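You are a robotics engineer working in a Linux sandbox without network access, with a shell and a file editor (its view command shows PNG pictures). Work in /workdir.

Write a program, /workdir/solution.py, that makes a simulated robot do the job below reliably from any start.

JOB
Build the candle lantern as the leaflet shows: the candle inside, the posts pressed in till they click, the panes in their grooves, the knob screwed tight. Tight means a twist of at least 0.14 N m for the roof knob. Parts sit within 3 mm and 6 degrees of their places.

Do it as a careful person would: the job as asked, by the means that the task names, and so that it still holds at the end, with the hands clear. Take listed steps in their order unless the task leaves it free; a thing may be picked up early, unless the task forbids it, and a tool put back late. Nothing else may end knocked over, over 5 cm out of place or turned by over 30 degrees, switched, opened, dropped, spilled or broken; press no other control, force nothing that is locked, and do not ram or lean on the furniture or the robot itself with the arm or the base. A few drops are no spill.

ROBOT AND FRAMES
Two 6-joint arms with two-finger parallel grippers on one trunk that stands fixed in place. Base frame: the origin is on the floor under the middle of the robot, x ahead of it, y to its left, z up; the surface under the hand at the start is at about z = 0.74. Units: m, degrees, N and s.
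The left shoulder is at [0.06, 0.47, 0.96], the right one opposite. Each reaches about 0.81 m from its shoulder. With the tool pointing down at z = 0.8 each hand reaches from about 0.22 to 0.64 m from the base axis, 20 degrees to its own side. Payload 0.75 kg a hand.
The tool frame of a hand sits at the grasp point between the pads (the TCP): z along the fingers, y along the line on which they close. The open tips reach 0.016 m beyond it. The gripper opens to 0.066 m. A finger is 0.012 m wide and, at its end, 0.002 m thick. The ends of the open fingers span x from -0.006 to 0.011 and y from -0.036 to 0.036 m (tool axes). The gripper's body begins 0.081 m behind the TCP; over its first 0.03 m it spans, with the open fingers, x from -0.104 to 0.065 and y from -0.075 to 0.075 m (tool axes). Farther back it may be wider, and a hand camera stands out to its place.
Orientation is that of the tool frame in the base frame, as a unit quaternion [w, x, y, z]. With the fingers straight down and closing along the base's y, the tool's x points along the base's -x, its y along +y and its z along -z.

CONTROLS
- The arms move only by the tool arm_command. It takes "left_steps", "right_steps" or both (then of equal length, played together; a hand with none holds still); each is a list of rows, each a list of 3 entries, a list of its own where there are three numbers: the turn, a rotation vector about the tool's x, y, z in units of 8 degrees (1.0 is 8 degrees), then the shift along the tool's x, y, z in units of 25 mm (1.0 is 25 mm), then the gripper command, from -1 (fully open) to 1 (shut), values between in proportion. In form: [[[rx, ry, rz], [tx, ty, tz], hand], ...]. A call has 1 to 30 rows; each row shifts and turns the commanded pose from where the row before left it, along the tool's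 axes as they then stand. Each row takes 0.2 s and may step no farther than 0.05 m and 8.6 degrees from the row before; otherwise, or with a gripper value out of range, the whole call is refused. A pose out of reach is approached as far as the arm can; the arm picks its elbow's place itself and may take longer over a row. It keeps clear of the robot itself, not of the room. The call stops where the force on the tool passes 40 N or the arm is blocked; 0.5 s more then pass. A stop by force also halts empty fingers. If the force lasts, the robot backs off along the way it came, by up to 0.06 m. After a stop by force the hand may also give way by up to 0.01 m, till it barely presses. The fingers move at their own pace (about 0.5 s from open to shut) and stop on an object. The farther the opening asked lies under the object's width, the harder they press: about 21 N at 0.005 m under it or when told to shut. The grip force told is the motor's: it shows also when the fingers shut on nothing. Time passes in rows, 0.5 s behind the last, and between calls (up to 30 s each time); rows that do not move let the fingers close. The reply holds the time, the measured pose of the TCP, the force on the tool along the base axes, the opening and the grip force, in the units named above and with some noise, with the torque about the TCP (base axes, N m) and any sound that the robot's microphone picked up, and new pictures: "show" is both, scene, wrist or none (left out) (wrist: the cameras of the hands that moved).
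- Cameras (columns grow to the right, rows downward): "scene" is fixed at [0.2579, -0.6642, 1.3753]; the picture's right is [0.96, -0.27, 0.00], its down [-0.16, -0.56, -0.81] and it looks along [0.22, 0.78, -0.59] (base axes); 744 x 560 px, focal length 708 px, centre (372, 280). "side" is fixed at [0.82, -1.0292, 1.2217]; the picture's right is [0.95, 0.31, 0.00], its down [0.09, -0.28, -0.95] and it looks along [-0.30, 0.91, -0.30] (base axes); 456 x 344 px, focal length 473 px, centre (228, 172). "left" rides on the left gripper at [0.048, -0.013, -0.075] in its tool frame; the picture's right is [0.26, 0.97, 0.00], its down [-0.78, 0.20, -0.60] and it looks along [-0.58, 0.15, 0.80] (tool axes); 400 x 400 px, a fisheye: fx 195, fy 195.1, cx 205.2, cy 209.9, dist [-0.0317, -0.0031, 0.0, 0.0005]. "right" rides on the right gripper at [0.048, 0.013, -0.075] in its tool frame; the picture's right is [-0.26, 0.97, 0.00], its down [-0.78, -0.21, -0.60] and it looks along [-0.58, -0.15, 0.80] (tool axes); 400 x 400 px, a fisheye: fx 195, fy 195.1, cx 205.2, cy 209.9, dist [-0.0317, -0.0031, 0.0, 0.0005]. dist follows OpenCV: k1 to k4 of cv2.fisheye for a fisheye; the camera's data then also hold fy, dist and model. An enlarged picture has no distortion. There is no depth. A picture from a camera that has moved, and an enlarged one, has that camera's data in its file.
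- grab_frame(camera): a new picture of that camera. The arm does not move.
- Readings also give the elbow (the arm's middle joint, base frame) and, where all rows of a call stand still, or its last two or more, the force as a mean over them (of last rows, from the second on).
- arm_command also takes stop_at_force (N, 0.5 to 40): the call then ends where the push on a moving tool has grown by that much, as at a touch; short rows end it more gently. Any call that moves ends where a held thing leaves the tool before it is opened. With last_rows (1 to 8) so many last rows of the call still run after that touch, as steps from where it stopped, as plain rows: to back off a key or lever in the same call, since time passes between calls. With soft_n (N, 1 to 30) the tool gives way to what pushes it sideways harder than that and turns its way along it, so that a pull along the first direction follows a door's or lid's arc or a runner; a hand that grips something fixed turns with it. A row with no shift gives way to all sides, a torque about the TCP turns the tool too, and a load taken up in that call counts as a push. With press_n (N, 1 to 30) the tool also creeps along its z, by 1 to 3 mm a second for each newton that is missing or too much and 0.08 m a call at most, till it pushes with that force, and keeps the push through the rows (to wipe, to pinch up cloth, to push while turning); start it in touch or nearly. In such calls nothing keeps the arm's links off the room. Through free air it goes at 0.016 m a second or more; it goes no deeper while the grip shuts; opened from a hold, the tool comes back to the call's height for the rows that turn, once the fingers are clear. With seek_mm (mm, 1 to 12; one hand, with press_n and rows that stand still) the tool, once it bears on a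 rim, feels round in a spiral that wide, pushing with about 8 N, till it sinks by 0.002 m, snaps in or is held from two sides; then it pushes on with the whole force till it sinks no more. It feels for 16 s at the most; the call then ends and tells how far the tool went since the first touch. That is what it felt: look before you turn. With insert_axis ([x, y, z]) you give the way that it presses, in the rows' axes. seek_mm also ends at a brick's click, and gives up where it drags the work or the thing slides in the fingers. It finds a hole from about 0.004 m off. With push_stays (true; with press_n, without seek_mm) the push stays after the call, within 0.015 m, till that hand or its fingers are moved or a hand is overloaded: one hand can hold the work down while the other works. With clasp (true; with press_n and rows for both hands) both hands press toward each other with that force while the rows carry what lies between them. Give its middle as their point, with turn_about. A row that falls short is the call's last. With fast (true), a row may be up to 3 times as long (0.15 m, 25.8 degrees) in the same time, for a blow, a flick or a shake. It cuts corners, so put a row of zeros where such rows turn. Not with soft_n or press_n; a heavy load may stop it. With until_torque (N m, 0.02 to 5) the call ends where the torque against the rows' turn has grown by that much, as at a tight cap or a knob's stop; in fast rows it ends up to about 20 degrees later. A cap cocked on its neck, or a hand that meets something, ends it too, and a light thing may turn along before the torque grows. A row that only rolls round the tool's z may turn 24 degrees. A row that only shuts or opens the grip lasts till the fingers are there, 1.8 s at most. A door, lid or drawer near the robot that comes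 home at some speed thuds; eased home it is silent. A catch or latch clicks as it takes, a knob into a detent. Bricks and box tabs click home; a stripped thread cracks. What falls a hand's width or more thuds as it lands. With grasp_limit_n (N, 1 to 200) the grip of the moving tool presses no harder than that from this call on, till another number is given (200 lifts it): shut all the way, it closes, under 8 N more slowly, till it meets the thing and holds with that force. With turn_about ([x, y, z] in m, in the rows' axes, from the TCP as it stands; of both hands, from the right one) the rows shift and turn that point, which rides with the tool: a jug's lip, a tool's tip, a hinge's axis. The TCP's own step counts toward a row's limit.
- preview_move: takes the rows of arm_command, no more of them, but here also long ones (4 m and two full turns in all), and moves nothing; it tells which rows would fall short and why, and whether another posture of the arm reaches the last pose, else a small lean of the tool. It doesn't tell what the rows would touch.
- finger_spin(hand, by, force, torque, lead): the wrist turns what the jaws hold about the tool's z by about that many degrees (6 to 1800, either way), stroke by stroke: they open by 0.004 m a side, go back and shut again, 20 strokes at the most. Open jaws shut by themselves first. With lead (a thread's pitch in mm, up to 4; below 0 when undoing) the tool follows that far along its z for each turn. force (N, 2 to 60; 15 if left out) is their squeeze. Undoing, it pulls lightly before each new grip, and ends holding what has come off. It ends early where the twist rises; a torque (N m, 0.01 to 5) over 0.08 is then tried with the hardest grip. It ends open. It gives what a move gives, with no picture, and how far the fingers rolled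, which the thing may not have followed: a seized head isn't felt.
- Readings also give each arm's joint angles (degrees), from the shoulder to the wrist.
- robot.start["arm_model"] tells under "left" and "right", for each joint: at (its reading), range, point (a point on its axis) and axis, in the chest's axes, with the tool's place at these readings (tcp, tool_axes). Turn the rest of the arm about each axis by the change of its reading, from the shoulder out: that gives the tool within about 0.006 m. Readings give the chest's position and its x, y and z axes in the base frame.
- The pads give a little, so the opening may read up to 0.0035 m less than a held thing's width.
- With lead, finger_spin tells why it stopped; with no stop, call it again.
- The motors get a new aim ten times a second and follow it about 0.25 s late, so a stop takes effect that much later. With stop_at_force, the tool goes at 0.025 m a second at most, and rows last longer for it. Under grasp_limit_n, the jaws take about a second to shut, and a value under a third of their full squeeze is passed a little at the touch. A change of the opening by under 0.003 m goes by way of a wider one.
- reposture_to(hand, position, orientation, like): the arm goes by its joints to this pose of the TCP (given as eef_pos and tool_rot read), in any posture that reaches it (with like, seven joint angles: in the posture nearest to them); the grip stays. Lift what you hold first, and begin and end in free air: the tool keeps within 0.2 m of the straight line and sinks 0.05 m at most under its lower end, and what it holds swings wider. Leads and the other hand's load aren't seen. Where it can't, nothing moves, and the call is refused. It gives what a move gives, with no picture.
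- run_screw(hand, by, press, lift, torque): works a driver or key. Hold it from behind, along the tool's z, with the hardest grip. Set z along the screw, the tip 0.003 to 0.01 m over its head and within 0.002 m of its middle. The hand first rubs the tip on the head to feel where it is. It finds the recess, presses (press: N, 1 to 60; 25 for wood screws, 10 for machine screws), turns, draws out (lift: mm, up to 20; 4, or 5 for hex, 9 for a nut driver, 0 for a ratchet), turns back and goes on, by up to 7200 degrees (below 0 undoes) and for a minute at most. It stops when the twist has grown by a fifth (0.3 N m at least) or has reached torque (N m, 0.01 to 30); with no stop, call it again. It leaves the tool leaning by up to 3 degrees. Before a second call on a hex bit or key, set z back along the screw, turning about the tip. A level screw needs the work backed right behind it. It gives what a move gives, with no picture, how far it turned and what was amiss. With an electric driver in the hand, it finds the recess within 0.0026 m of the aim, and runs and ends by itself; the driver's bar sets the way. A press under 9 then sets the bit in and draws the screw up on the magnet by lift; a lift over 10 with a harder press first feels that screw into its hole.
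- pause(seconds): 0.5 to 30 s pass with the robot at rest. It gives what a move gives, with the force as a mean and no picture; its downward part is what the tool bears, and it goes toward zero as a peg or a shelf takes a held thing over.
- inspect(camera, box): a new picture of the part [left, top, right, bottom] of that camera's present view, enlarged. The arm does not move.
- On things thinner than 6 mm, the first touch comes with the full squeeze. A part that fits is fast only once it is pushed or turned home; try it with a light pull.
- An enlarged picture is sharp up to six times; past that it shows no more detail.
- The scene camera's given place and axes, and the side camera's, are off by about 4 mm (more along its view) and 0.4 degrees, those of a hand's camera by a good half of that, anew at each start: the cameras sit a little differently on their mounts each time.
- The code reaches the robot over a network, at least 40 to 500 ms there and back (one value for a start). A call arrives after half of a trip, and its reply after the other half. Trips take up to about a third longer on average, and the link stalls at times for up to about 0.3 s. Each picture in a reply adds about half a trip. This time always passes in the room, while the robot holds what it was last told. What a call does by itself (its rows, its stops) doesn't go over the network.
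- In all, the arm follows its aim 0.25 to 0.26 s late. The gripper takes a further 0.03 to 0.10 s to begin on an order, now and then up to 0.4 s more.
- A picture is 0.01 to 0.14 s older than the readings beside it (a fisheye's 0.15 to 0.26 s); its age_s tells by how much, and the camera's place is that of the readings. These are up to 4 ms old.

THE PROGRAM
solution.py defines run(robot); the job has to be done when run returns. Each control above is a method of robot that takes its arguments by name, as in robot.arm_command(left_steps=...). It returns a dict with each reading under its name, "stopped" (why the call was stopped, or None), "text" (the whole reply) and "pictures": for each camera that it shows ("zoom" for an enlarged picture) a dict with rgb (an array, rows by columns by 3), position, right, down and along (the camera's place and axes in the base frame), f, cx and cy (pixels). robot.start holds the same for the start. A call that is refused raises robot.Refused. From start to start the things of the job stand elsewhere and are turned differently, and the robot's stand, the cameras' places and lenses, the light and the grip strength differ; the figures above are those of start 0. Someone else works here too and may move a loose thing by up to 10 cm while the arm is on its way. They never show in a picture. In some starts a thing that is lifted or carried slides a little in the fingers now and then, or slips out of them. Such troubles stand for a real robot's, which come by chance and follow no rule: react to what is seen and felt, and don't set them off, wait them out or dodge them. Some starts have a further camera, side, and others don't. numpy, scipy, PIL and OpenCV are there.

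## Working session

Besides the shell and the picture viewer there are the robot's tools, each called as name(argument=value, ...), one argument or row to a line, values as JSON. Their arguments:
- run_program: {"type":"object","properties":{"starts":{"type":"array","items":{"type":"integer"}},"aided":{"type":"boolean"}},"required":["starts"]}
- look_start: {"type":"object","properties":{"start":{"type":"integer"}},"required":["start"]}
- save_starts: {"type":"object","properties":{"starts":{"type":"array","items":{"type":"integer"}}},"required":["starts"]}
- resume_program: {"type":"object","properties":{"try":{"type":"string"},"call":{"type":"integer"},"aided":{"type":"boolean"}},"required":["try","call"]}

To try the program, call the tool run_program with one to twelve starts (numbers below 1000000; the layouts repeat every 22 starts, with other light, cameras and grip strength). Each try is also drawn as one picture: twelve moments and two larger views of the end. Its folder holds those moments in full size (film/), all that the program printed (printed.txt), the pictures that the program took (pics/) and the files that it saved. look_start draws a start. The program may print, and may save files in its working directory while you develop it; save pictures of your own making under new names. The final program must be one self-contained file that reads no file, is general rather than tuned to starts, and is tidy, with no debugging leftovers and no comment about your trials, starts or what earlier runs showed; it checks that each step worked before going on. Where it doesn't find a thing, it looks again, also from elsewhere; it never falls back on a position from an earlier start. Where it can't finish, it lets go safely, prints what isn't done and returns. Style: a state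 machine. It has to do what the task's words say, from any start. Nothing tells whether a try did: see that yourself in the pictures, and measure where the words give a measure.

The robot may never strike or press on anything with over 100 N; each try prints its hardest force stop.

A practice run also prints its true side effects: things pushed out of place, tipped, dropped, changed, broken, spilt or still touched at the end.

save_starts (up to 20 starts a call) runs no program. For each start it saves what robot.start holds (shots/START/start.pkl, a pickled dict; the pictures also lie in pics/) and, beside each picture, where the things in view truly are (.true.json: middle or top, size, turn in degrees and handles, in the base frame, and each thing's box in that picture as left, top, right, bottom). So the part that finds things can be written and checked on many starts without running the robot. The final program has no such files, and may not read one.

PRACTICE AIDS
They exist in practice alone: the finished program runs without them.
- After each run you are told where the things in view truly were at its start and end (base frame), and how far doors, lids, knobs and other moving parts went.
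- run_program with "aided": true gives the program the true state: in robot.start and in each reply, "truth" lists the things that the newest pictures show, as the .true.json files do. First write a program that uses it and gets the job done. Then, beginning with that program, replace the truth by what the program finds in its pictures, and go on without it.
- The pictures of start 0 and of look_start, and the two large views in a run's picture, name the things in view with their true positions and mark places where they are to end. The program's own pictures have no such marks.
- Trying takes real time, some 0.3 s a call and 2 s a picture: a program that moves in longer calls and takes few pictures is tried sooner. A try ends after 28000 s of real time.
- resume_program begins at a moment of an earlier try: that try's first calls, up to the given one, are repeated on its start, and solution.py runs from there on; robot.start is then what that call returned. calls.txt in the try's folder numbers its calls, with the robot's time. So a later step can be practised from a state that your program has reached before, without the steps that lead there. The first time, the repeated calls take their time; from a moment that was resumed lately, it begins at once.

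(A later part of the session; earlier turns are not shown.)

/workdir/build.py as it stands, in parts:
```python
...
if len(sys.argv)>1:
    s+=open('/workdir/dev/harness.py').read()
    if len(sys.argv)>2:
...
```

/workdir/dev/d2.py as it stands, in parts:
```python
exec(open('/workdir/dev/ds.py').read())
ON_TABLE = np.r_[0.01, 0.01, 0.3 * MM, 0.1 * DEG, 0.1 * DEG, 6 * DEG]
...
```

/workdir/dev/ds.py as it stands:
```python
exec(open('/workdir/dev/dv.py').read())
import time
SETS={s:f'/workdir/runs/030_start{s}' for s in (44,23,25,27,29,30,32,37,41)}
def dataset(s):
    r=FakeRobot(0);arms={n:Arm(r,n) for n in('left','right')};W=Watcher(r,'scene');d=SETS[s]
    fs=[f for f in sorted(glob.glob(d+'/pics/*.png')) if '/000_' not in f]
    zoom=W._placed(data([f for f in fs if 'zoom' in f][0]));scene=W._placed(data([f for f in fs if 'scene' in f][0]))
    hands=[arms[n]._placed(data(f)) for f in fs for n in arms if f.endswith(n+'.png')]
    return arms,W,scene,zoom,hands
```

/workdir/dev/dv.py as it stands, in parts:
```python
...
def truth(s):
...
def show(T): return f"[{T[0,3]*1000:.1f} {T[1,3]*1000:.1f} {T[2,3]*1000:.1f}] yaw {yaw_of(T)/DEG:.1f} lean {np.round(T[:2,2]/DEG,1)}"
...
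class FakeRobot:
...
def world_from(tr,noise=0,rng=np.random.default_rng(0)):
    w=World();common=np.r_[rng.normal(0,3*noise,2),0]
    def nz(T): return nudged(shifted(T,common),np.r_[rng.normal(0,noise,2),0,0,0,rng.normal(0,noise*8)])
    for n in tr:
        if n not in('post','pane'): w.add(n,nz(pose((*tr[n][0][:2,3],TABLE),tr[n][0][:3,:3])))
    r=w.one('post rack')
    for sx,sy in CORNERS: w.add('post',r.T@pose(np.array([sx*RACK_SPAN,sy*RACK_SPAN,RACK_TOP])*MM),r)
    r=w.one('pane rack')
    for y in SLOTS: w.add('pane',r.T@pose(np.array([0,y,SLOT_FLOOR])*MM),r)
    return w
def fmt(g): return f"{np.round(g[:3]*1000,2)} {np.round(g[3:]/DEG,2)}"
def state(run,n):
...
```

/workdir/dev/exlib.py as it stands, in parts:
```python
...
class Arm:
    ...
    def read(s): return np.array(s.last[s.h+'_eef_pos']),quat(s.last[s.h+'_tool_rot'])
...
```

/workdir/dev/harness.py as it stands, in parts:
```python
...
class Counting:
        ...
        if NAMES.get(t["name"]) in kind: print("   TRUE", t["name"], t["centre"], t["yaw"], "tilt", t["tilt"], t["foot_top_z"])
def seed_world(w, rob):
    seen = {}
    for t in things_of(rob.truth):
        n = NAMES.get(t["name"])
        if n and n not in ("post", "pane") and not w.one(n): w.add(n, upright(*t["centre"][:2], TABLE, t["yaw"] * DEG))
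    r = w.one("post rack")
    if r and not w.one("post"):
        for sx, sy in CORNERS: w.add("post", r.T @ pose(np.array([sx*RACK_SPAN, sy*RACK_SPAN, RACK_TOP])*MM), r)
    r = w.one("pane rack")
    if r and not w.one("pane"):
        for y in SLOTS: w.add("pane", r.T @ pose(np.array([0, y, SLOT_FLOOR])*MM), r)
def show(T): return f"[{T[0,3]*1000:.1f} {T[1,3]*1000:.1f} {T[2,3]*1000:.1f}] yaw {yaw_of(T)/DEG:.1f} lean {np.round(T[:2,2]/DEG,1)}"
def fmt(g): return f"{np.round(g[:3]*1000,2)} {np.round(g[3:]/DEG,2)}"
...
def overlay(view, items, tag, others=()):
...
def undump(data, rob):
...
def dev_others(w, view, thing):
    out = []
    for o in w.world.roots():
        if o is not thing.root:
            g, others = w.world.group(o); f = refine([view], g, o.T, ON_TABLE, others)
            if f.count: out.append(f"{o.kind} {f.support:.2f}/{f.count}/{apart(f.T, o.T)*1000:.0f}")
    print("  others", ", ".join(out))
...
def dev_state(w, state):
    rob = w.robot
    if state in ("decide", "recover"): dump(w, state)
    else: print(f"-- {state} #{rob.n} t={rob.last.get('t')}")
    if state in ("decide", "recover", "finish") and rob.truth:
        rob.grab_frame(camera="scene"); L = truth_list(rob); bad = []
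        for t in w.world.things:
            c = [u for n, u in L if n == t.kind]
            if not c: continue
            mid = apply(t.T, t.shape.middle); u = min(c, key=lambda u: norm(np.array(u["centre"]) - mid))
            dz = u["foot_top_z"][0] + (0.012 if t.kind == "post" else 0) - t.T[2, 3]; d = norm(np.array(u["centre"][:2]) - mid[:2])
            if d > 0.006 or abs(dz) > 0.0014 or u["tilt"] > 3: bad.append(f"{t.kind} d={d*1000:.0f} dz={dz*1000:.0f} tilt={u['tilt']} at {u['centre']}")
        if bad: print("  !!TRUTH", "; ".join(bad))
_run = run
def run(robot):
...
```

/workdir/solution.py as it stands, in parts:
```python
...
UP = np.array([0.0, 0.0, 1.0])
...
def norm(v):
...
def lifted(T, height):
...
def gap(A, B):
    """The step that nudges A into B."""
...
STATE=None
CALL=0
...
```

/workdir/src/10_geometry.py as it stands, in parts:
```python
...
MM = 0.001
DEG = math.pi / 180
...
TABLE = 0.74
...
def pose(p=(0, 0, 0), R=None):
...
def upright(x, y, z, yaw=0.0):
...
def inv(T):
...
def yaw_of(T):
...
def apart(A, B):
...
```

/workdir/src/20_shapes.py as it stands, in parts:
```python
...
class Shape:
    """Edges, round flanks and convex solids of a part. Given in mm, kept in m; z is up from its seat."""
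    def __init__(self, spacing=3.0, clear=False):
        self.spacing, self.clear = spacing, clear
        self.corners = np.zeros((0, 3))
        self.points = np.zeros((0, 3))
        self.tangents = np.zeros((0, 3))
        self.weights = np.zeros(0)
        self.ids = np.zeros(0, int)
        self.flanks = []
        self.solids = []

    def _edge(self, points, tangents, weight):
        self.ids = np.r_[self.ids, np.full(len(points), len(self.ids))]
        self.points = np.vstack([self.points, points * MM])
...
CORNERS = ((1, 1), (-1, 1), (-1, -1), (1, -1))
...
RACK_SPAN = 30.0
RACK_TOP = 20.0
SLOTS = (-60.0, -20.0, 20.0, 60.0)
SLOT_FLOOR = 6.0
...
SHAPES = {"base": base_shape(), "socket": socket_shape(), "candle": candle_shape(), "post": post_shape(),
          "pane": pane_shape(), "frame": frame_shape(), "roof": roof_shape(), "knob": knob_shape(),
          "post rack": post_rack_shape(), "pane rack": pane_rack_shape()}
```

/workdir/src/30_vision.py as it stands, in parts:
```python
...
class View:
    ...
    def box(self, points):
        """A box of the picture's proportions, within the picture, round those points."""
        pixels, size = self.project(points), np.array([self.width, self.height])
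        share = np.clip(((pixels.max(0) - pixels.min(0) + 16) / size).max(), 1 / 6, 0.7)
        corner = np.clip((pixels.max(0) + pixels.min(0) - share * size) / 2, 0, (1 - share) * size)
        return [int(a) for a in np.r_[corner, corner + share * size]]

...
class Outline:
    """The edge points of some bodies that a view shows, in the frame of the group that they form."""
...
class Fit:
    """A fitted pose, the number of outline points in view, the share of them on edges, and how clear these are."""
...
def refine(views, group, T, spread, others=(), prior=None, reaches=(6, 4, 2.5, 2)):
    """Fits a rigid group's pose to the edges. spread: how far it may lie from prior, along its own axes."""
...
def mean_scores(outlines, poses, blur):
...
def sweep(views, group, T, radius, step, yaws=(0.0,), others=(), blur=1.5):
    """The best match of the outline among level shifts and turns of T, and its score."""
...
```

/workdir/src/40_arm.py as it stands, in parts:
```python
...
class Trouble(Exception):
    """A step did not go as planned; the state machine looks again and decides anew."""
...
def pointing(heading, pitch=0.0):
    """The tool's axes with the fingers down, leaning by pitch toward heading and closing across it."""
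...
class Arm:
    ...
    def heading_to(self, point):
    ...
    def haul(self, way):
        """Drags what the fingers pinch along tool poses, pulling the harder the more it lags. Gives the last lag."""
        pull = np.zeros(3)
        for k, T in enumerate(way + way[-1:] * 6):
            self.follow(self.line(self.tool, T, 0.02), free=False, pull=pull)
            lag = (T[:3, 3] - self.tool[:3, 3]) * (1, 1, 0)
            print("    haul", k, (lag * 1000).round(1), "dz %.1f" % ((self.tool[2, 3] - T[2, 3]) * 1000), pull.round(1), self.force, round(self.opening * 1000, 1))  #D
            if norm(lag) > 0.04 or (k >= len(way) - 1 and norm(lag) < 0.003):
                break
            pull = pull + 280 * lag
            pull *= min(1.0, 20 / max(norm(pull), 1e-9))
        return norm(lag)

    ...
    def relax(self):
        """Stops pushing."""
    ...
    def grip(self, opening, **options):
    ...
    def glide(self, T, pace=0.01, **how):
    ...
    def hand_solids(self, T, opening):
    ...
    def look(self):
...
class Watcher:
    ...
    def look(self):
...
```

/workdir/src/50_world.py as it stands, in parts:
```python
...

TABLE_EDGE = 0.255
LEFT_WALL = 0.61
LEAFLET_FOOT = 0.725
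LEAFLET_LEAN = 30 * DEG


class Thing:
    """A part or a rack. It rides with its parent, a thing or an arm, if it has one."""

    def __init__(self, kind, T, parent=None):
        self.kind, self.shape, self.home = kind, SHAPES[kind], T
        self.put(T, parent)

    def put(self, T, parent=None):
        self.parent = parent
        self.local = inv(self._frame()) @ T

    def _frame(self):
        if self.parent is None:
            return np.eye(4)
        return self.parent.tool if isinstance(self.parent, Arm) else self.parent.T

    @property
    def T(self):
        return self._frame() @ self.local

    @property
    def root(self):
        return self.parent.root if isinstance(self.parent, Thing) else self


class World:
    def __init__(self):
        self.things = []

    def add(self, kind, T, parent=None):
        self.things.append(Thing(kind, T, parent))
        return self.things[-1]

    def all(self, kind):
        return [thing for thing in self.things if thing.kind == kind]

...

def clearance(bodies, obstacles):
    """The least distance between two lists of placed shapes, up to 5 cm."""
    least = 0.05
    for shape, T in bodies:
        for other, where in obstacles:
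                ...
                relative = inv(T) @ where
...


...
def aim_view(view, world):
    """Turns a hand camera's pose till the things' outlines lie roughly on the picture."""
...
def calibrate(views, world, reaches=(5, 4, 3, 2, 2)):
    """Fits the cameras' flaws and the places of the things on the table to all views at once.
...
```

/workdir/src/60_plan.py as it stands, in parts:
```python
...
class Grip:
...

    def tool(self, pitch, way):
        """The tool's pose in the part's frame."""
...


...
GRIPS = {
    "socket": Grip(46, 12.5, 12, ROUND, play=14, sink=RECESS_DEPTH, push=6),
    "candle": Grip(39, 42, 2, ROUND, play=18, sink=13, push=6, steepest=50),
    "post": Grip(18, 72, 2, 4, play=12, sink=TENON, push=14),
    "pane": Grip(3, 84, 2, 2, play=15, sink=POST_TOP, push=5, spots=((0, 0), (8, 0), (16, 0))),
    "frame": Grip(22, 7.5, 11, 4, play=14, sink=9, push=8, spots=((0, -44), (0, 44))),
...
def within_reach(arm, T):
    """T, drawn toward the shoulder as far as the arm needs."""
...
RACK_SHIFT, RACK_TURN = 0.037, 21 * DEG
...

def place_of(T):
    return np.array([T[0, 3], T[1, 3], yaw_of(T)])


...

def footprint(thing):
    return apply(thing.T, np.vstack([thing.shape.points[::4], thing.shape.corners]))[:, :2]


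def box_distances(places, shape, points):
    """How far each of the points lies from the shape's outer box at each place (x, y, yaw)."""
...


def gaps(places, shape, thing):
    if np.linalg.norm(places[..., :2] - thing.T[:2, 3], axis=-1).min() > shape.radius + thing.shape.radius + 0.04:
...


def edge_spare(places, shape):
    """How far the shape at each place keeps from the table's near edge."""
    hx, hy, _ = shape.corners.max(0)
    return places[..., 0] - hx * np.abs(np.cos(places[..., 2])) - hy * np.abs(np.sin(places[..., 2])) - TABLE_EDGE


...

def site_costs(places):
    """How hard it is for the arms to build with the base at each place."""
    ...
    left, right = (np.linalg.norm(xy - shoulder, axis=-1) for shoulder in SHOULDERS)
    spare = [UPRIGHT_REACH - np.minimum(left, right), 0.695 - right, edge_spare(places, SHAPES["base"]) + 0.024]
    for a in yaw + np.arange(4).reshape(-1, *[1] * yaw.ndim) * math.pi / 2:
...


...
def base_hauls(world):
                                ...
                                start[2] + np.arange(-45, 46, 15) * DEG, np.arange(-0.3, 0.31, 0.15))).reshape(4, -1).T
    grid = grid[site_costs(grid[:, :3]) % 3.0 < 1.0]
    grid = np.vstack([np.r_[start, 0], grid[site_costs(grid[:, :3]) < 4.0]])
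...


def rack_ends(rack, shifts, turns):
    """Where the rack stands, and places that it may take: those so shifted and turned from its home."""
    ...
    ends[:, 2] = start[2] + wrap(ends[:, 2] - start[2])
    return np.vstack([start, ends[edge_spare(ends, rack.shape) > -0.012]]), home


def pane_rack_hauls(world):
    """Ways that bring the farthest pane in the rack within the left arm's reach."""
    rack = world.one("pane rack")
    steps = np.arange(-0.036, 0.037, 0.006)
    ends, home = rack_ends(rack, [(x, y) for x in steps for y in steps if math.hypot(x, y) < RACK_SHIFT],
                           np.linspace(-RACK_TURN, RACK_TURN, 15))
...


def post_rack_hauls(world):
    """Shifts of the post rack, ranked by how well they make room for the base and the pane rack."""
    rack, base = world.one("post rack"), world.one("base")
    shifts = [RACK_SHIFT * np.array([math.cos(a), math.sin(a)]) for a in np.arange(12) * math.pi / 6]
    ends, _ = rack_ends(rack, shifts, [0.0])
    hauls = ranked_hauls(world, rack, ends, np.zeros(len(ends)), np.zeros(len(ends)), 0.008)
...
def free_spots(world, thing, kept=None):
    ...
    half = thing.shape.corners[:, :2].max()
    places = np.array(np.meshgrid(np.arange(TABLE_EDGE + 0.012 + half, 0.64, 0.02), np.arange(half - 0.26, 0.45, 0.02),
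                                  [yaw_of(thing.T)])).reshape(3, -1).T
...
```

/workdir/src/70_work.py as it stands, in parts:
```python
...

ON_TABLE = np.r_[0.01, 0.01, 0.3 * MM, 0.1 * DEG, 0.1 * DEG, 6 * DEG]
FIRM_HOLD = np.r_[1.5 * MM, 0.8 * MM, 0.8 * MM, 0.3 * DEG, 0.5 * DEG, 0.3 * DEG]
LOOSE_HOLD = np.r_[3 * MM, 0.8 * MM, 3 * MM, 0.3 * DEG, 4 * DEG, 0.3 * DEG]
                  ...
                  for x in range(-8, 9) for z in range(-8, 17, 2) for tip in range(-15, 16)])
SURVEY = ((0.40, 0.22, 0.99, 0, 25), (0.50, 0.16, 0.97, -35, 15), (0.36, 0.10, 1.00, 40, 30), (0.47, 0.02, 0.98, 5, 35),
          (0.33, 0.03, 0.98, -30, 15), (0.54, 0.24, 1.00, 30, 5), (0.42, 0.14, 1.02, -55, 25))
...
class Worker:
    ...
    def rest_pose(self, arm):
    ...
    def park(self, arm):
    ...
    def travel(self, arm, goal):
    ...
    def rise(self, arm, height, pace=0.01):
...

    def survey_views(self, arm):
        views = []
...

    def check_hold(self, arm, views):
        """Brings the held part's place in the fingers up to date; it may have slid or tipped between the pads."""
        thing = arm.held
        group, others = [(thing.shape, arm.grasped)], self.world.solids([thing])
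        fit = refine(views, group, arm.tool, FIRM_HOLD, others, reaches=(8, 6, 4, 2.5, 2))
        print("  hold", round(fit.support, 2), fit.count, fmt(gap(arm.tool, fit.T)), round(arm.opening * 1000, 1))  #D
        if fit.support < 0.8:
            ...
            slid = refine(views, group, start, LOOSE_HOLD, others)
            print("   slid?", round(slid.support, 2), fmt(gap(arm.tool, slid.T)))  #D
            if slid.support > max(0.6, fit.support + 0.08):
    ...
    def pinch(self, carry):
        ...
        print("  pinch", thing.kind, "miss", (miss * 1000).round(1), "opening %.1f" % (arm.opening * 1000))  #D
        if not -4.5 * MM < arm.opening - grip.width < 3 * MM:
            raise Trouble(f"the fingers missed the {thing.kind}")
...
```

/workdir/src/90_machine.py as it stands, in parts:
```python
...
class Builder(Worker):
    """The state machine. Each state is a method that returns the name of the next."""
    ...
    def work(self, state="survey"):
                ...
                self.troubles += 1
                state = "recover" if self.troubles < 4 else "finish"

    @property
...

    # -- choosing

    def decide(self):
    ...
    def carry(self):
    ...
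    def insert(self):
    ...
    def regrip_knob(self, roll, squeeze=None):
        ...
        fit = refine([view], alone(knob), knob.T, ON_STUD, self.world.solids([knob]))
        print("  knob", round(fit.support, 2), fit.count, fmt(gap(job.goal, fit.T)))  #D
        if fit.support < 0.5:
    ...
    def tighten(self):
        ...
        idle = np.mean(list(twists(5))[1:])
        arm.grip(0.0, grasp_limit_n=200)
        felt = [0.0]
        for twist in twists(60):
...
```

```bash
cd /workdir && python3 - <<'E'
p='src/50_world.py';s=open(p).read()
a=s.index('TABLE_EDGE = 0.255');b=s.index('def clearance(')
s=s[:a]+'''LEFT_WALL = 0.61
LEAFLET_FOOT = 0.725
LEAFLET_LEAN = 30 * DEG


class Thing:
    """A part or a rack. It rides with its parent, a thing or an arm, if it has one."""

    def __init__(self, kind, parent=None, at=(0, 0, 0)):
        self.kind, self.shape = kind, SHAPES[kind]
        self.parent, self.local = parent, pose(np.array(at) * MM)
        self.home, self.lost = None, parent is None

    def put(self, T, parent=None):
        self.parent, self.lost = parent, False
        self.local = inv(self._frame()) @ T

    def _frame(self):
        if self.parent is None:
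            return np.eye(4)
        return self.parent.tool if isinstance(self.parent, Arm) else self.parent.T

    @property
    def T(self):
        return self._frame() @ self.local

    @property
    def root(self):
        return self.parent.root if isinstance(self.parent, Thing) else self


class World:
    """The kit, the large things first, and the table's near edge. A thing counts as lost until it is seen."""

    def __init__(self):
        self.kit = [Thing(kind) for kind in ("base", "frame", "roof", "post rack", "pane rack", "candle", "socket", "knob")]
        self.kit += [Thing("post", self.one("post rack"), (sx * RACK_SPAN, sy * RACK_SPAN, RACK_TOP)) for sx, sy in CORNERS]
        self.kit += [Thing("pane", self.one("pane rack"), (0, y, SLOT_FLOOR)) for y in SLOTS]
        self.edge = None

    @property
    def things(self):
        return [thing for thing in self.kit if not thing.root.lost]

    def lost(self):
        return [thing for thing in self.kit if thing.lost]

    def all(self, kind):
        return [thing for thing in self.things if thing.kind == kind]

    def one(self, kind):
        return next(thing for thing in self.kit if thing.kind == kind)

    def roots(self):
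        return [thing for thing in self.things if thing.parent is None]

    def children(self, parent):
        return [thing for thing in self.kit if thing.parent is parent]

    def members(self, root):
        return [thing for thing in self.kit if thing.root is root]

    def solids(self, without=()):
        return [(thing.shape, thing.T) for thing in self.things if thing not in without]

    def group(self, root, without=None, panes=False):
        """The shapes that ride rigidly with a thing, and everything else. Panes rattle, so they are mostly left out."""
        members = [thing for thing in self.members(root)
                   if thing is root or (panes or thing.kind != "pane") and thing is not without]
        back = inv(root.T)
        return [(thing.shape, back @ thing.T) for thing in members], self.solids(members)


def place_of(T):
    return np.array([T[0, 3], T[1, 3], yaw_of(T)])


def on_table(place):
    return upright(place[0], place[1], TABLE, place[2])


def box_distances(places, shape, points):
    """How far each of the points lies from the shape's outer box at each place (x, y, yaw)."""
    x, y = (points[:, k] - places[..., k, None] for k in (0, 1))
    c, s = np.cos(places[..., 2, None]), np.sin(places[..., 2, None])
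    hx, hy, _ = shape.corners.max(0)
    return np.hypot(np.maximum(np.abs(c * x + s * y) - hx, 0), np.maximum(np.abs(c * y - s * x) - hy, 0))


'''+s[b:]
open(p,'w').write(s)
p='src/60_plan.py';s=open(p).read()
a=s.index('def place_of(T):');b=s.index('def footprint(')
s=s[:a]+s[b:]
a=s.index('def box_distances(');b=s.index('def gaps(')
s=s[:a]+s[b:]
s=s.replace('''def edge_spare(places, shape):''','''def edge_spare(world, places, shape):''').replace("- TABLE_EDGE\n","- world.edge\n")
s=s.replace('def site_costs(places):','def site_costs(world, places):').replace('edge_spare(places, SHAPES["base"])','edge_spare(world, places, SHAPES["base"])')
s=s.replace('site_costs(grid','site_costs(world, grid').replace('def rack_ends(rack,','def rack_ends(world, rack,').replace('edge_spare(ends,','edge_spare(world, ends,')
s=s.replace('= rack_ends(rack,','= rack_ends(world, rack,').replace('np.arange(TABLE_EDGE + 0.012','np.arange(world.edge + 0.012')
open(p,'w').write(s)
p='src/70_work.py';s=open(p).read()
s=s.replace("ON_TABLE = np.r_[0.01, 0.01, 0.3 * MM, 0.1 * DEG, 0.1 * DEG, 6 * DEG]\n","")
open(p,'w').write(s)
p='dev/dv.py';s=open(p).read()
a=s.index("    for n in tr:\n        if n not in('post','pane'): w.add");b=s.index("def fmt(g)")
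s=s[:a]+"""    for n in tr:
        if n not in('post','pane'): w.one(n).put(nz(pose((*tr[n][0][:2,3],TABLE),tr[n][0][:3,:3])));w.one(n).home=w.one(n).T
    w.edge=.255
    return w
"""+s[b:]
open(p,'w').write(s)
E
cat > src/55_find.py <<'E'


# ---------------------------------------------------------------- finding things

ON_TABLE = np.r_[0.01, 0.01, 0.3 * MM, 0.1 * DEG, 0.1 * DEG, 6 * DEG]
FOLDS = {"base": 4, "frame": 4, "roof": 4, "post rack": 4, "pane rack": 2}
TILE = 0.075
TILES = [(x, y) for x in np.arange(0.27, 0.74, TILE) for y in np.arange(-0.31, 0.40, TILE)]


def candidates(views, world, thing):
    """For each tile of the table, the free place where the thing's outline matches the pictures best; the best first."""
    group, _ = world.group(thing, panes=True)
    fold = FOLDS.get(thing.kind)
    step, blur, yaws = (0.005, 2.5, np.arange(0, 360 / fold, 9) * DEG) if fold else (0.003, 1.5, [0.0])
    span = np.arange(step / 2, TILE, step) - TILE / 2
    found = []
    for tile in TILES:
        spots = np.array([(x, y) for x in span for y in span]) + tile
        for other in world.roots():
            spots = spots[box_distances(place_of(other.T), other.shape, spots) > thing.shape.corners[:, 0].max() - 0.012]
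        best = (0.0, None)
        for yaw in yaws if len(spots) else ():
            T = on_table((*tile, yaw))
            poses = np.repeat(T[None], len(spots), axis=0)
            poses[:, :2, 3] = spots
            scores = mean_scores([Outline(view, group, T) for view in views], poses, blur)
            best = max(best, (scores.max(), poses[scores.argmax()]), key=lambda entry: entry[0])
        found += [best] if best[0] > 0 else []
    return [T for _, T in sorted(found, key=lambda entry: -entry[0])]


def search(scanned, views, world, thing):
    """The best fit in all the views of those places for a lost thing that the scanned views suggest."""
    group, others = world.group(thing, panes=True)
    yaws = np.arange(-4, 5, 4) * DEG if thing.kind in FOLDS else [0.0]
    fits = []
    for T in candidates(scanned, world, thing)[:10]:
        T, _ = sweep(scanned, group, T, 0.006, 0.0015, yaws)
        fit = refine(views, group, T, ON_TABLE, others, reaches=(3, 2))
        if fit.count >= 0.4 * len(Outline(scanned[0], group, fit.T)) and fit.count >= 20:
            fits.append(fit)
    fits.sort(key=lambda fit: -fit.match)  #D
    if fits: print("  search", thing.kind, "%.2f/%.2f" % (fits[0].match, max([0] + [f.match for f in fits if apart(f.T, fits[0].T) > 0.015])), show(fits[0].T))  #D
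    return max(fits, key=lambda fit: fit.match, default=Fit(thing.T))


def near_edge(views, world):
    """The x of the table's near edge."""
    line = Shape()
    line.line((0, -250, 0), (0, 350, 0))
    xs = np.arange(0.17, min(thing.T[0, 3] for thing in world.roots()), 0.001)
    scores = []
    for part in np.array_split(xs, 8):
        poses = [on_table((x, 0, 0)) for x in part]
        outlines = [Outline(view, [(line, np.eye(4))], poses[len(poses) // 2], world.solids()) for view in views]
        scores += list(mean_scores(outlines, poses, 1))
    print("  edge", xs[np.argmax(scores)].round(3), np.round(np.max(scores), 2), np.round(np.max(np.array(scores)[np.abs(xs - xs[np.argmax(scores)]) > 0.008]), 2))  #D
    return float(xs[np.argmax(scores)])
E
python3 - <<'E'
p='/workdir/src/20_shapes.py';s=open(p).read()
s=s.replace('''        self.solids = []

    def _edge''','''        self.solids = []
        self.middle, self.radius = np.zeros(3), 0.0

    def _edge''')
open(p,'w').write(s)
E
cat > dev/d3.py <<'E'
exec(open('/workdir/dev/ds.py').read())
import builtins
for s in map(int,sys.argv[1:]):
    arms,Wt,scene,zoom,hands=dataset(s);tr=truth(s%22);t0=time.time();W=World();log=[]
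    print=lambda *a:log.append(' '.join(map(str,a[:3])).replace('  search ',''))
    for t in W.lost():
        f=search([zoom],[zoom],W,t)
        if f.match>.5: t.put(on_table(place_of(f.T)))
    t1=time.time()
    for v in hands: aim_view(v,W)
    calibrate(hands+[zoom],W);t2=time.time()
    for t in W.roots():
        g,o=W.group(t,panes=True);f=refine(hands,g,t.T,ON_TABLE,o,reaches=(2,));log.append(f"[{f.match:.2f} {apart(t.T,tr[t.kind][0])*1000:.1f}]")
    t=W.one('knob');t.lost=True;search([zoom]+hands[::4],[zoom]+hands,W,t);t3=time.time()
    print=builtins.print
    print(s,' '.join(log),f"{t1-t0:.0f}s {t2-t1:.0f}s {t3-t2:.0f}s",flush=True);near_edge([zoom]+hands,W)
E
export OMP_NUM_THREADS=1; python3 dev/d3.py 44 23 25 27 29 > tmp/o1 & python3 dev/d3.py 30 32 37 41 >tmp/o2; wait; cat tmp/o1 tmp/o2
```

```text
44 base 0.80/0.36 frame 0.82/0.41 roof 0.70/0.38 post rack 0.70/0.57 pane rack 0.57/0.45 candle 0.76/0.44 socket 0.70/0.45 knob 0.59/0.43 [0.67 4.4] [0.66 2.7] [0.62 3.1] [0.60 5.0] [0.55 4.5] [0.75 4.2] [0.77 4.0] [0.62 4.2] knob 0.62/0.51 17s 6s 2s
  edge 0.244 0.79 0.25
23 base 0.76/0.40 frame 0.80/0.42 roof 0.64/0.45 post rack 0.64/0.48 pane rack 0.57/0.36 candle 0.75/0.41 socket 0.79/0.51 knob 0.62/0.42 [0.66 4.2] [0.63 2.9] [0.63 3.7] [0.61 3.1] [0.53 4.4] [0.74 2.9] [0.76 2.9] [0.56 3.4] knob 0.57/0.35 18s 5s 2s
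  edge 0.251 0.81 0.32
25 base 0.80/0.40 frame 0.77/0.42 roof 0.70/0.49 post rack 0.68/0.47 pane rack 0.64/0.42 candle 0.79/0.51 socket 0.78/0.54 knob 0.66/0.43 [0.66 3.1] [0.68 2.3] [0.65 3.8] [0.60 2.9] [0.57 3.5] [0.76 1.0] [0.75 2.7] [0.58 3.6] knob 0.59/0.31 17s 5s 2s
  edge 0.25 0.84 0.25
27 base 0.80/0.35 frame 0.79/0.41 roof 0.70/0.39 post rack 0.65/0.48 pane rack 0.55/0.41 candle 0.79/0.39 socket 0.76/0.63 knob 0.57/0.50 [0.67 3.7] [0.67 3.3] [0.65 4.0] [0.59 3.4] [0.52 3.4] [0.76 3.6] [0.69 3.8] [0.58 4.0] knob 0.58/0.32 16s 5s 2s
  edge 0.246 0.83 0.29
29 base 0.75/0.36 frame 0.74/0.39 roof 0.66/0.43 post rack 0.71/0.49 pane rack 0.63/0.50 candle 0.80/0.42 socket 0.77/0.63 knob 0.62/0.43 [0.67 2.3] [0.66 2.0] [0.65 1.9] [0.59 3.1] [0.55 3.1] [0.75 1.2] [0.74 2.0] [0.57 2.0] knob 0.57/0.38 17s 5s 2s
  edge 0.25 0.84 0.23
30 base 0.75/0.36 frame 0.79/0.39 roof 0.67/0.39 post rack 0.65/0.45 pane rack 0.55/0.43 candle 0.78/0.43 socket 0.75/0.60 knob 0.51/0.49 [0.69 7.9] [0.66 6.4] [0.66 8.0] [0.62 8.3] [0.54 10.3] [0.77 8.7] [0.76 5.8] [0.62 6.9] knob 0.61/0.33 17s 6s 2s
  edge 0.255 0.8 0.3
32 base 0.79/0.35 frame 0.81/0.37 roof 0.63/0.43 post rack 0.67/0.43 pane rack 0.55/0.42 candle 0.77/0.43 socket 0.78/0.41 knob 0.73/0.38 [0.65 10.5] [0.68 7.4] [0.64 9.3] [0.62 10.0] [0.51 11.8] [0.72 9.1] [0.77 9.5] [0.58 5.8] knob 0.61/0.47 17s 5s 2s
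  edge 0.255 0.79 0.27
37 base 0.77/0.36 frame 0.76/0.40 roof 0.72/0.42 post rack 0.66/0.53 pane rack 0.58/0.47 candle 0.80/0.47 socket 0.78/0.64 knob 0.61/0.36 [0.65 1.1] [0.64 1.3] [0.62 2.0] [0.57 2.0] [0.54 2.0] [0.71 1.4] [0.74 0.8] [0.51 1.7] knob 0.53/0.30 17s 6s 2s
  edge 0.299 0.85 0.3
41 base 0.78/0.41 frame 0.83/0.44 roof 0.64/0.40 post rack 0.70/0.51 pane rack 0.54/0.42 candle 0.74/0.51 socket 0.68/0.50 knob 0.61/0.52 [0.68 4.0] [0.66 5.3] [0.65 5.3] [0.61 5.1] [0.54 4.6] [0.63 5.0] [0.77 5.3] [0.58 5.1] knob 0.58/0.34 17s 5s 2s
  edge 0.243 0.8 0.32
```

```bash
cd /workdir && grep -h "pinch" runs/028_start0/printed.txt runs/029_start1/printed.txt | awk '{print $2,$NF}' | sort | uniq -c | awk '{printf "%s %s x%s; ",$2,$3,$1}'; echo; grep -n -B6 -A8 "left the tool" runs/029_start6/printed.txt | cut -c1-260 | head -40; sed -n '/plan pane/,/seated/p' runs/029_start1/printed.txt | head -34 | cut -c1-200
```

```text
base 42.2 x1; base 43.9 x1; candle 37.2 x1; candle 37.5 x1; candle 37.7 x1; frame 21.1 x2; knob 25.9 x1; knob 26.3 x1; knob 26.4 x1; knob 26.5 x1; knob 26.6 x1; pane 1.8 x1; pane 2.0 x2; pane 2.1 x5; pane 2.4 x1; post 16.9 x1; post 17.0 x2; post 17.2 x1; post 17.4 x1; post 17.5 x1; post 17.6 x1; post 17.7 x1; roof 32.7 x1; roof 32.9 x1; socket 44.5 x1; socket 44.6 x1; socket 44.7 x1; 
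72-  plan socket seat 0.86 right [328.6 -135.1 764.8] yaw -22.9 lean [ 9.2 -3.9] -> [329.6 20.2 784.8] yaw 67.3 lean [3.8 9.2]
73-  track socket 0.68 139 [-1.06 -1.23 -0.06] [-0.01 -0.    5.9 ]
74-  others base 0.95/67/3, candle 1.00/21/2, frame 0.97/195/2, roof 0.94/129/4, knob 0.91/110/4
75-  pinch socket miss [-0.   0.6 -0.6] opening 45.0
76-  hold 0.8 120 [1.18 0.77 0.09] [-0.05 -0.22  0.01] 44.8
77--- carry #128 t=272.9
78:   #129 arm_command: stopped in row 15 (right hand): the held thing left the tool; the commanded pose is now the measured one
79:carry: the right arm stopped in row 15 (right hand): the held thing left the tool; the commanded pose is now the measured one
80-== state 129 recover t=276.9 cpu=23
81-  !!TRUTH socket d=36 dz=-70 tilt=0 at [0.335, -0.084, 0.748]
82--- finish #132 t=276.9
83-  !!TRUTH socket d=36 dz=-70 tilt=0 at [0.335, -0.084, 0.748]
84-END troubles 1 filled 0 calls 135 t 286.5 cpu 23
  plan pane seat 0.8 left [485.4 235.1 832.0] yaw -70.9 lean [ 3.3 -9.4] -> [335.2 -14.6 850.0] yaw -1.0 lean [ 9.9 -0.2]
  track pane rack 0.89 261 [-0.66 -0.34  0.45] [ 0.04 -0.01  0.01]
  others base 0.80/535/2, roof 0.77/13/2, knob 0.73/107/1, post rack 1.00/109/3
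  pinch pane miss [-0.6 -0.2  0.4] opening 1.8
  hold 0.95 140 [-0.33  0.19  0.14] [-0.16 -0.34 -0.06] 1.8
-- carry #240 t=458.2
-- align #242 t=466.6
  track base 0.83 1703 [0.29 0.55 0.44] [0.15 0.11 0.12]
  hold 0.83 302 [ 0.33 -0.64 -0.06] [-0.01  0.27  0.1 ] 1.8
  track base 0.84 1618 [-0.03 -0.06  0.54] [0.13 0.08 0.  ]
  hold 0.93 296 [ 0.84 -0.48 -0.59] [-0.1  -0.2   0.02] 1.8
  aligned 0.29 [ 0.56  0.25 -0.88] off [ -0.55  -0.25 108.88] [-0.07  0.04 -0.23]
-- insert #255 t=483.1
  lower 91.0 push None: [-0.84  0.37 93.49] [-0.08  0.16  0.02] [ 0.3  0.6 -1. ] 1.8
  track base 0.83 1537 [ 0.22 -0.04  0.5 ] [0.12 0.06 0.04]
  hold 0.94 278 [ 0.58 -0.87 -0.73] [-0.12 -0.12 -0.06] 1.8
  entered [-0.72  0.22 93.68] [-0.07  0.25  0.08]
  lower 51.0 push None: [ 0.63 -0.01 52.93] [-0.01 -0.   -0.18] [-2.1  4.5 -2. ] 1.8
  lower 2.0 push None: [ 0.34 -0.72  5.13] [-0.08  0.06 -0.1 ] [-3.7  8.5 -1.2] 1.8
  lower 0.0 push None: [-0.03 -0.18  2.74] [-0.18  0.05 -0.19] [-3.7  7.8 -1.2] 1.8
  lower 0.0 push 5: [ 0.64 -0.39 -0.39] [-0.07 -0.06 -0.06] [-4.4  8.   3.3] 1.8
-- release #262 t=496.9
  track base 0.84 885 [-0.34 -0.28  0.2 ] [-0.01  0.01 -0.08]
  seated 0.95 163 [-0.35 -0.12 -0.14] [-0.08  0.26  0.09] doubt [1.65 0.34 1.13] [0.21 0.85 0.27]
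  plan pane seat 0.89 left [522.7 248.7 832.0] yaw -70.9 lean [ 3.3 -9.4] -> [380.5 28.9 850.0] yaw -90.9 lean [-0.2 -9.9]
  track pane rack 0.93 261 [ 0.14 -0.44  0.26] [ 0.01 -0.   -0.13]
  others base 0.87/645/2, post rack 1.00/80/3
  pinch pane miss [-0.9  0.1 -0.1] opening 2.0
  hold 0.95 141 [ 0.72 -0.51 -0.27] [0.52 0.33 0.03] 2.0
-- carry #276 t=520.8
-- align #277 t=526.7
  track base 0.86 1559 [0.06 0.39 0.58] [0.18 0.04 0.08]
  hold 0.9 296 [ 0.13 -0.17 -0.73] [ 0.01 -0.27 -0.11] 2.0
  track base 0.86 1489 [-0.04  0.14  0.6 ] [ 0.16  0.02 -0.01]
```

```bash
cd /workdir && python3 - <<'E'
p='src/30_vision.py';s=open(p).read()
s=s.replace(".max(), 1 / 6, 0.7)",".max(), 1 / 6, 0.7 if self.dist else 0.95)")
open(p,'w').write(s)

p='src/70_work.py';s=open(p).read()
s=s.replace('''SURVEY = (''','''WORK_AREA = np.array([(x, y, z) for x in (0.24, 0.72) for y in (-0.3, 0.36) for z in (TABLE, TABLE + 0.11)])
SURVEY = (''')
a=s.index("    def survey_views(self, arm):");b=s.index("    def check_hold(")
s=s[:a]+'''    def overview(self):
        """The work area as the room's camera sees it, with both arms out of the way."""
        for arm in self.arms:
            self.park(arm)
        return self.scene.zoom(self.scene.look(), WORK_AREA)

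    def survey_views(self, arm, stations=SURVEY):
        views = []
        for x, y, z, heading, pitch in stations:
            point = (x, y * arm.side, z)
            T = pose(point, pointing(arm.heading_to(point) + heading * DEG * arm.side, pitch * DEG))
            while clearance(arm.hand_solids(T, arm.asked), self.world.solids()) < 0.04:
                T = within_reach(arm, lifted(T, 0.02))
            self.travel(arm, T)
            views.append(arm.look())
        return views

    def review(self, scanned, views):
        """Checks each thing on the table against the views, and searches the scanned ones for those that are lost."""
        world = self.world
        for thing in world.roots():
            group, others = world.group(thing)
            fit = refine(views, group, thing.T, ON_TABLE, others)
            print("  review", thing.kind, round(fit.match, 2), fit.count, fmt(gap(thing.T, fit.T)))  #D
            if fit.match > PRESENT:
                thing.put(on_table(place_of(fit.T)))
            elif fit.count > 20:
                thing.lost = True
        for thing in world.lost():
            fit = search(scanned, views, world, thing)
            if fit.match > FOUND:
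                thing.put(on_table(place_of(fit.T)))
                thing.home = thing.T

    def track(self, views, thing, without=None):
        """Brings the place of a thing on the table, with all that rides on it, up to date."""
        root = thing.root
        group, others = self.world.group(root, without)
        fit = refine(views, group, root.T, ON_TABLE, others)
        if fit.support < 0.6 or fit.match < PRESENT:
            start, _ = sweep(views, group, root.T, 0.02, 0.001, np.arange(-9, 10, 3) * DEG, others)
            fit = max(fit, refine(views, group, start, ON_TABLE, others), key=lambda f: f.match)
        print("  track", root.kind, round(fit.support, 2), round(fit.match, 2), fit.count, fmt(gap(root.T, fit.T)))  #D
        if fit.support < 0.55 or fit.match < PRESENT or fit.count < 15:
            raise Trouble(f"the {root.kind} is not where it was")
        root.put(on_table(place_of(fit.T)))

'''+s[b:]
s=s.replace('''round(fit.support, 2), fit.count, fmt(gap(arm.tool, fit.T))''','''round(fit.support, 2), round(fit.match, 2), fit.count, fmt(gap(arm.tool, fit.T))''')
s=s.replace('''round(slid.support, 2), fmt''','''round(slid.support, 2), round(slid.match, 2), fmt''')
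s=s.replace('''        thing = arm.held
        group, others = [(thing.shape, arm.grasped)]''','''        thing = arm.held
        if not GRIPS[thing.kind].holds(arm.opening):
            raise Trouble(f"the {thing.kind} has left the fingers")
        group, others = [(thing.shape, arm.grasped)]''')
s=s.replace('''        arm.grip(0.0, grasp_limit_n=200)
        print("  pinch"''','''        if thing.kind == "base":
            arm.glide(thing.T @ carry.grasp, free=False, push=-6 * UP)
            miss = gap(thing.T @ carry.grasp, arm.tool)[:3]  #D
        arm.grip(0.0, grasp_limit_n=200)
        print("  pinch"''')
s=s.replace("if not -4.5 * MM < arm.opening - grip.width < 3 * MM:","if not grip.holds(arm.opening):")
open(p,'w').write(s)

p='src/60_plan.py';s=open(p).read()
s=s.replace('''    def tool(self, pitch, way):''','''    def holds(self, opening):
        return max(0.8 * MM, self.width - 4.5 * MM) < opening < self.width + 3 * MM

    def tool(self, pitch, way):''')
s=s.replace('''    shifts = [RACK_SHIFT * np.array([math.cos(a), math.sin(a)]) for a in np.arange(12) * math.pi / 6]
''','''    if apart(rack.T, rack.home) > RACK_SHIFT / 2:
        return []
    shifts = [RACK_SHIFT * np.array([math.cos(a), math.sin(a)]) for a in np.arange(12) * math.pi / 6]
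''')
open(p,'w').write(s)

p='src/40_arm.py';s=open(p).read()
s=s.replace("way + way[-1:] * 6","way + way[-1:] * 4").replace("norm(lag) < 0.003):","norm(lag) < 0.0045):")
open(p,'w').write(s)

p='src/55_find.py';s=open(p).read()
s=s.replace("TILE = 0.075","PRESENT, FOUND = 0.36, 0.48\nTILE = 0.075")
open(p,'w').write(s)

p='src/90_machine.py';s=open(p).read()
s=s.replace('''                state = "recover" if self.troubles < 4 else "finish"
''','''                state = "recover" if self.troubles < 8 else "finish"
''')
s=s.replace('''    # -- choosing
''','''    # -- looking

    def survey(self):
        """Finds the things, and from them the flaws of the arms and cameras."""
        world, overview = self.world, self.overview()
        self.review([overview], [overview])
        views = [view for arm in reversed(self.arms) for view in self.survey_views(arm)]
        for view in views:
            aim_view(view, world)
        views.insert(0, overview)
        calibrate(views, world)
        self.review(views[::3], views)
        calibrate(views, world, reaches=(3, 2))
        for arm in self.arms: print(arm.name, (arm.flaws / np.r_[[DEG] * 6, [MM] * 3, [DEG] * 3, [MM] * 3, [DEG] * 3]).round(1))  #D
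        world.edge = near_edge(views, world)
        for thing in world.roots():
            thing.home = thing.T
        return "recover" if world.lost() else "decide"

    def recover(self):
        """Frees the hands and looks where everything is now."""
        for arm in self.arms:
            thing = arm.held
            if thing and GRIPS[thing.kind].holds(arm.opening):
                return "carry"
            if thing:
                thing.put(thing.T)
                thing.lost, arm.held = True, None
            if apart(arm.tool, self.rest_pose(arm)) > 0.05:
                arm.relax()
                arm.grip(max(arm.asked, arm.opening + 0.012))
                self.rise(arm, 0.05)
        views = [self.overview()]
        dev_snap(self, views[0])  #D
        for arm in self.arms:
            views += self.survey_views(arm, SURVEY[1:4])
        self.review(views[::2], views)
        if self.world.lost():
            print("not found:", ", ".join(thing.kind for thing in self.world.lost()))
            return "finish"
        return "decide"

    # -- choosing
''')
s=s.replace('''round(fit.support, 2), fit.count, fmt(gap(job.goal, fit.T)))''','''round(fit.support, 2), round(fit.match, 2), fit.count, fmt(gap(job.goal, fit.T)))''')
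open(p,'w').write(s)

p='dev/harness.py';s=open(p).read()
a=s.index("def seed_world");b=s.index("def show(T)")
s=s[:a]+s[b:]
s=s.replace('''out.append(f"{o.kind} {f.support:.2f}/{f.count}''','''out.append(f"{o.kind} {f.support:.2f}/{f.match:.2f}/{f.count}''')
s=s.replace("if d > 0.006 or","if d > 0.013 or")
s=s.replace('''    if state in ("decide", "recover", "finish") and rob.truth:''','''    if state in ("decide", "recover", "finish") and rob.truth and w.world.things:''')
a=s.index("_run = run")
s=s[:a]+'''def dev_snap(w, view): overlay(view, [], "recover #%d" % w.robot.n)
import builtins, sys
_log = []
def print(*a, **k):
    line = " ".join(map(str, a))
    with open("log.txt", "a") as f: f.write(line + "\\n")
    if re.match(r"(\\w+: |not |END|Trace)", line): _log.append(line.replace("; the commanded pose is now the measured one", "")[:110])
import re
def run(robot):
    rob = Counting(robot)
    try:
        if STATE: rob.n = CALL; w = undump(STATE, rob); w.work(RESUME(w))
        else: w = Builder(rob); w.work()
    except Exception: print(traceback.format_exc()); _log.append(traceback.format_exc()[-300:])
    else: print("END troubles", w.troubles, "filled", sum(s.part is not None for s in w.seats), "calls", rob.n, "t", rob.last.get("t"), "cpu %.0f" % time.process_time())
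    builtins.print("\\n".join(_log[-5:]))
def RESUME(w): return "decide"
'''
open(p,'w').write(s)
E
echo "" > dev/y2.py; python3 build.py dev/y2.py && python3 -c "import ast;ast.parse(open('solution.py').read())"
```

```text
(no output)
```

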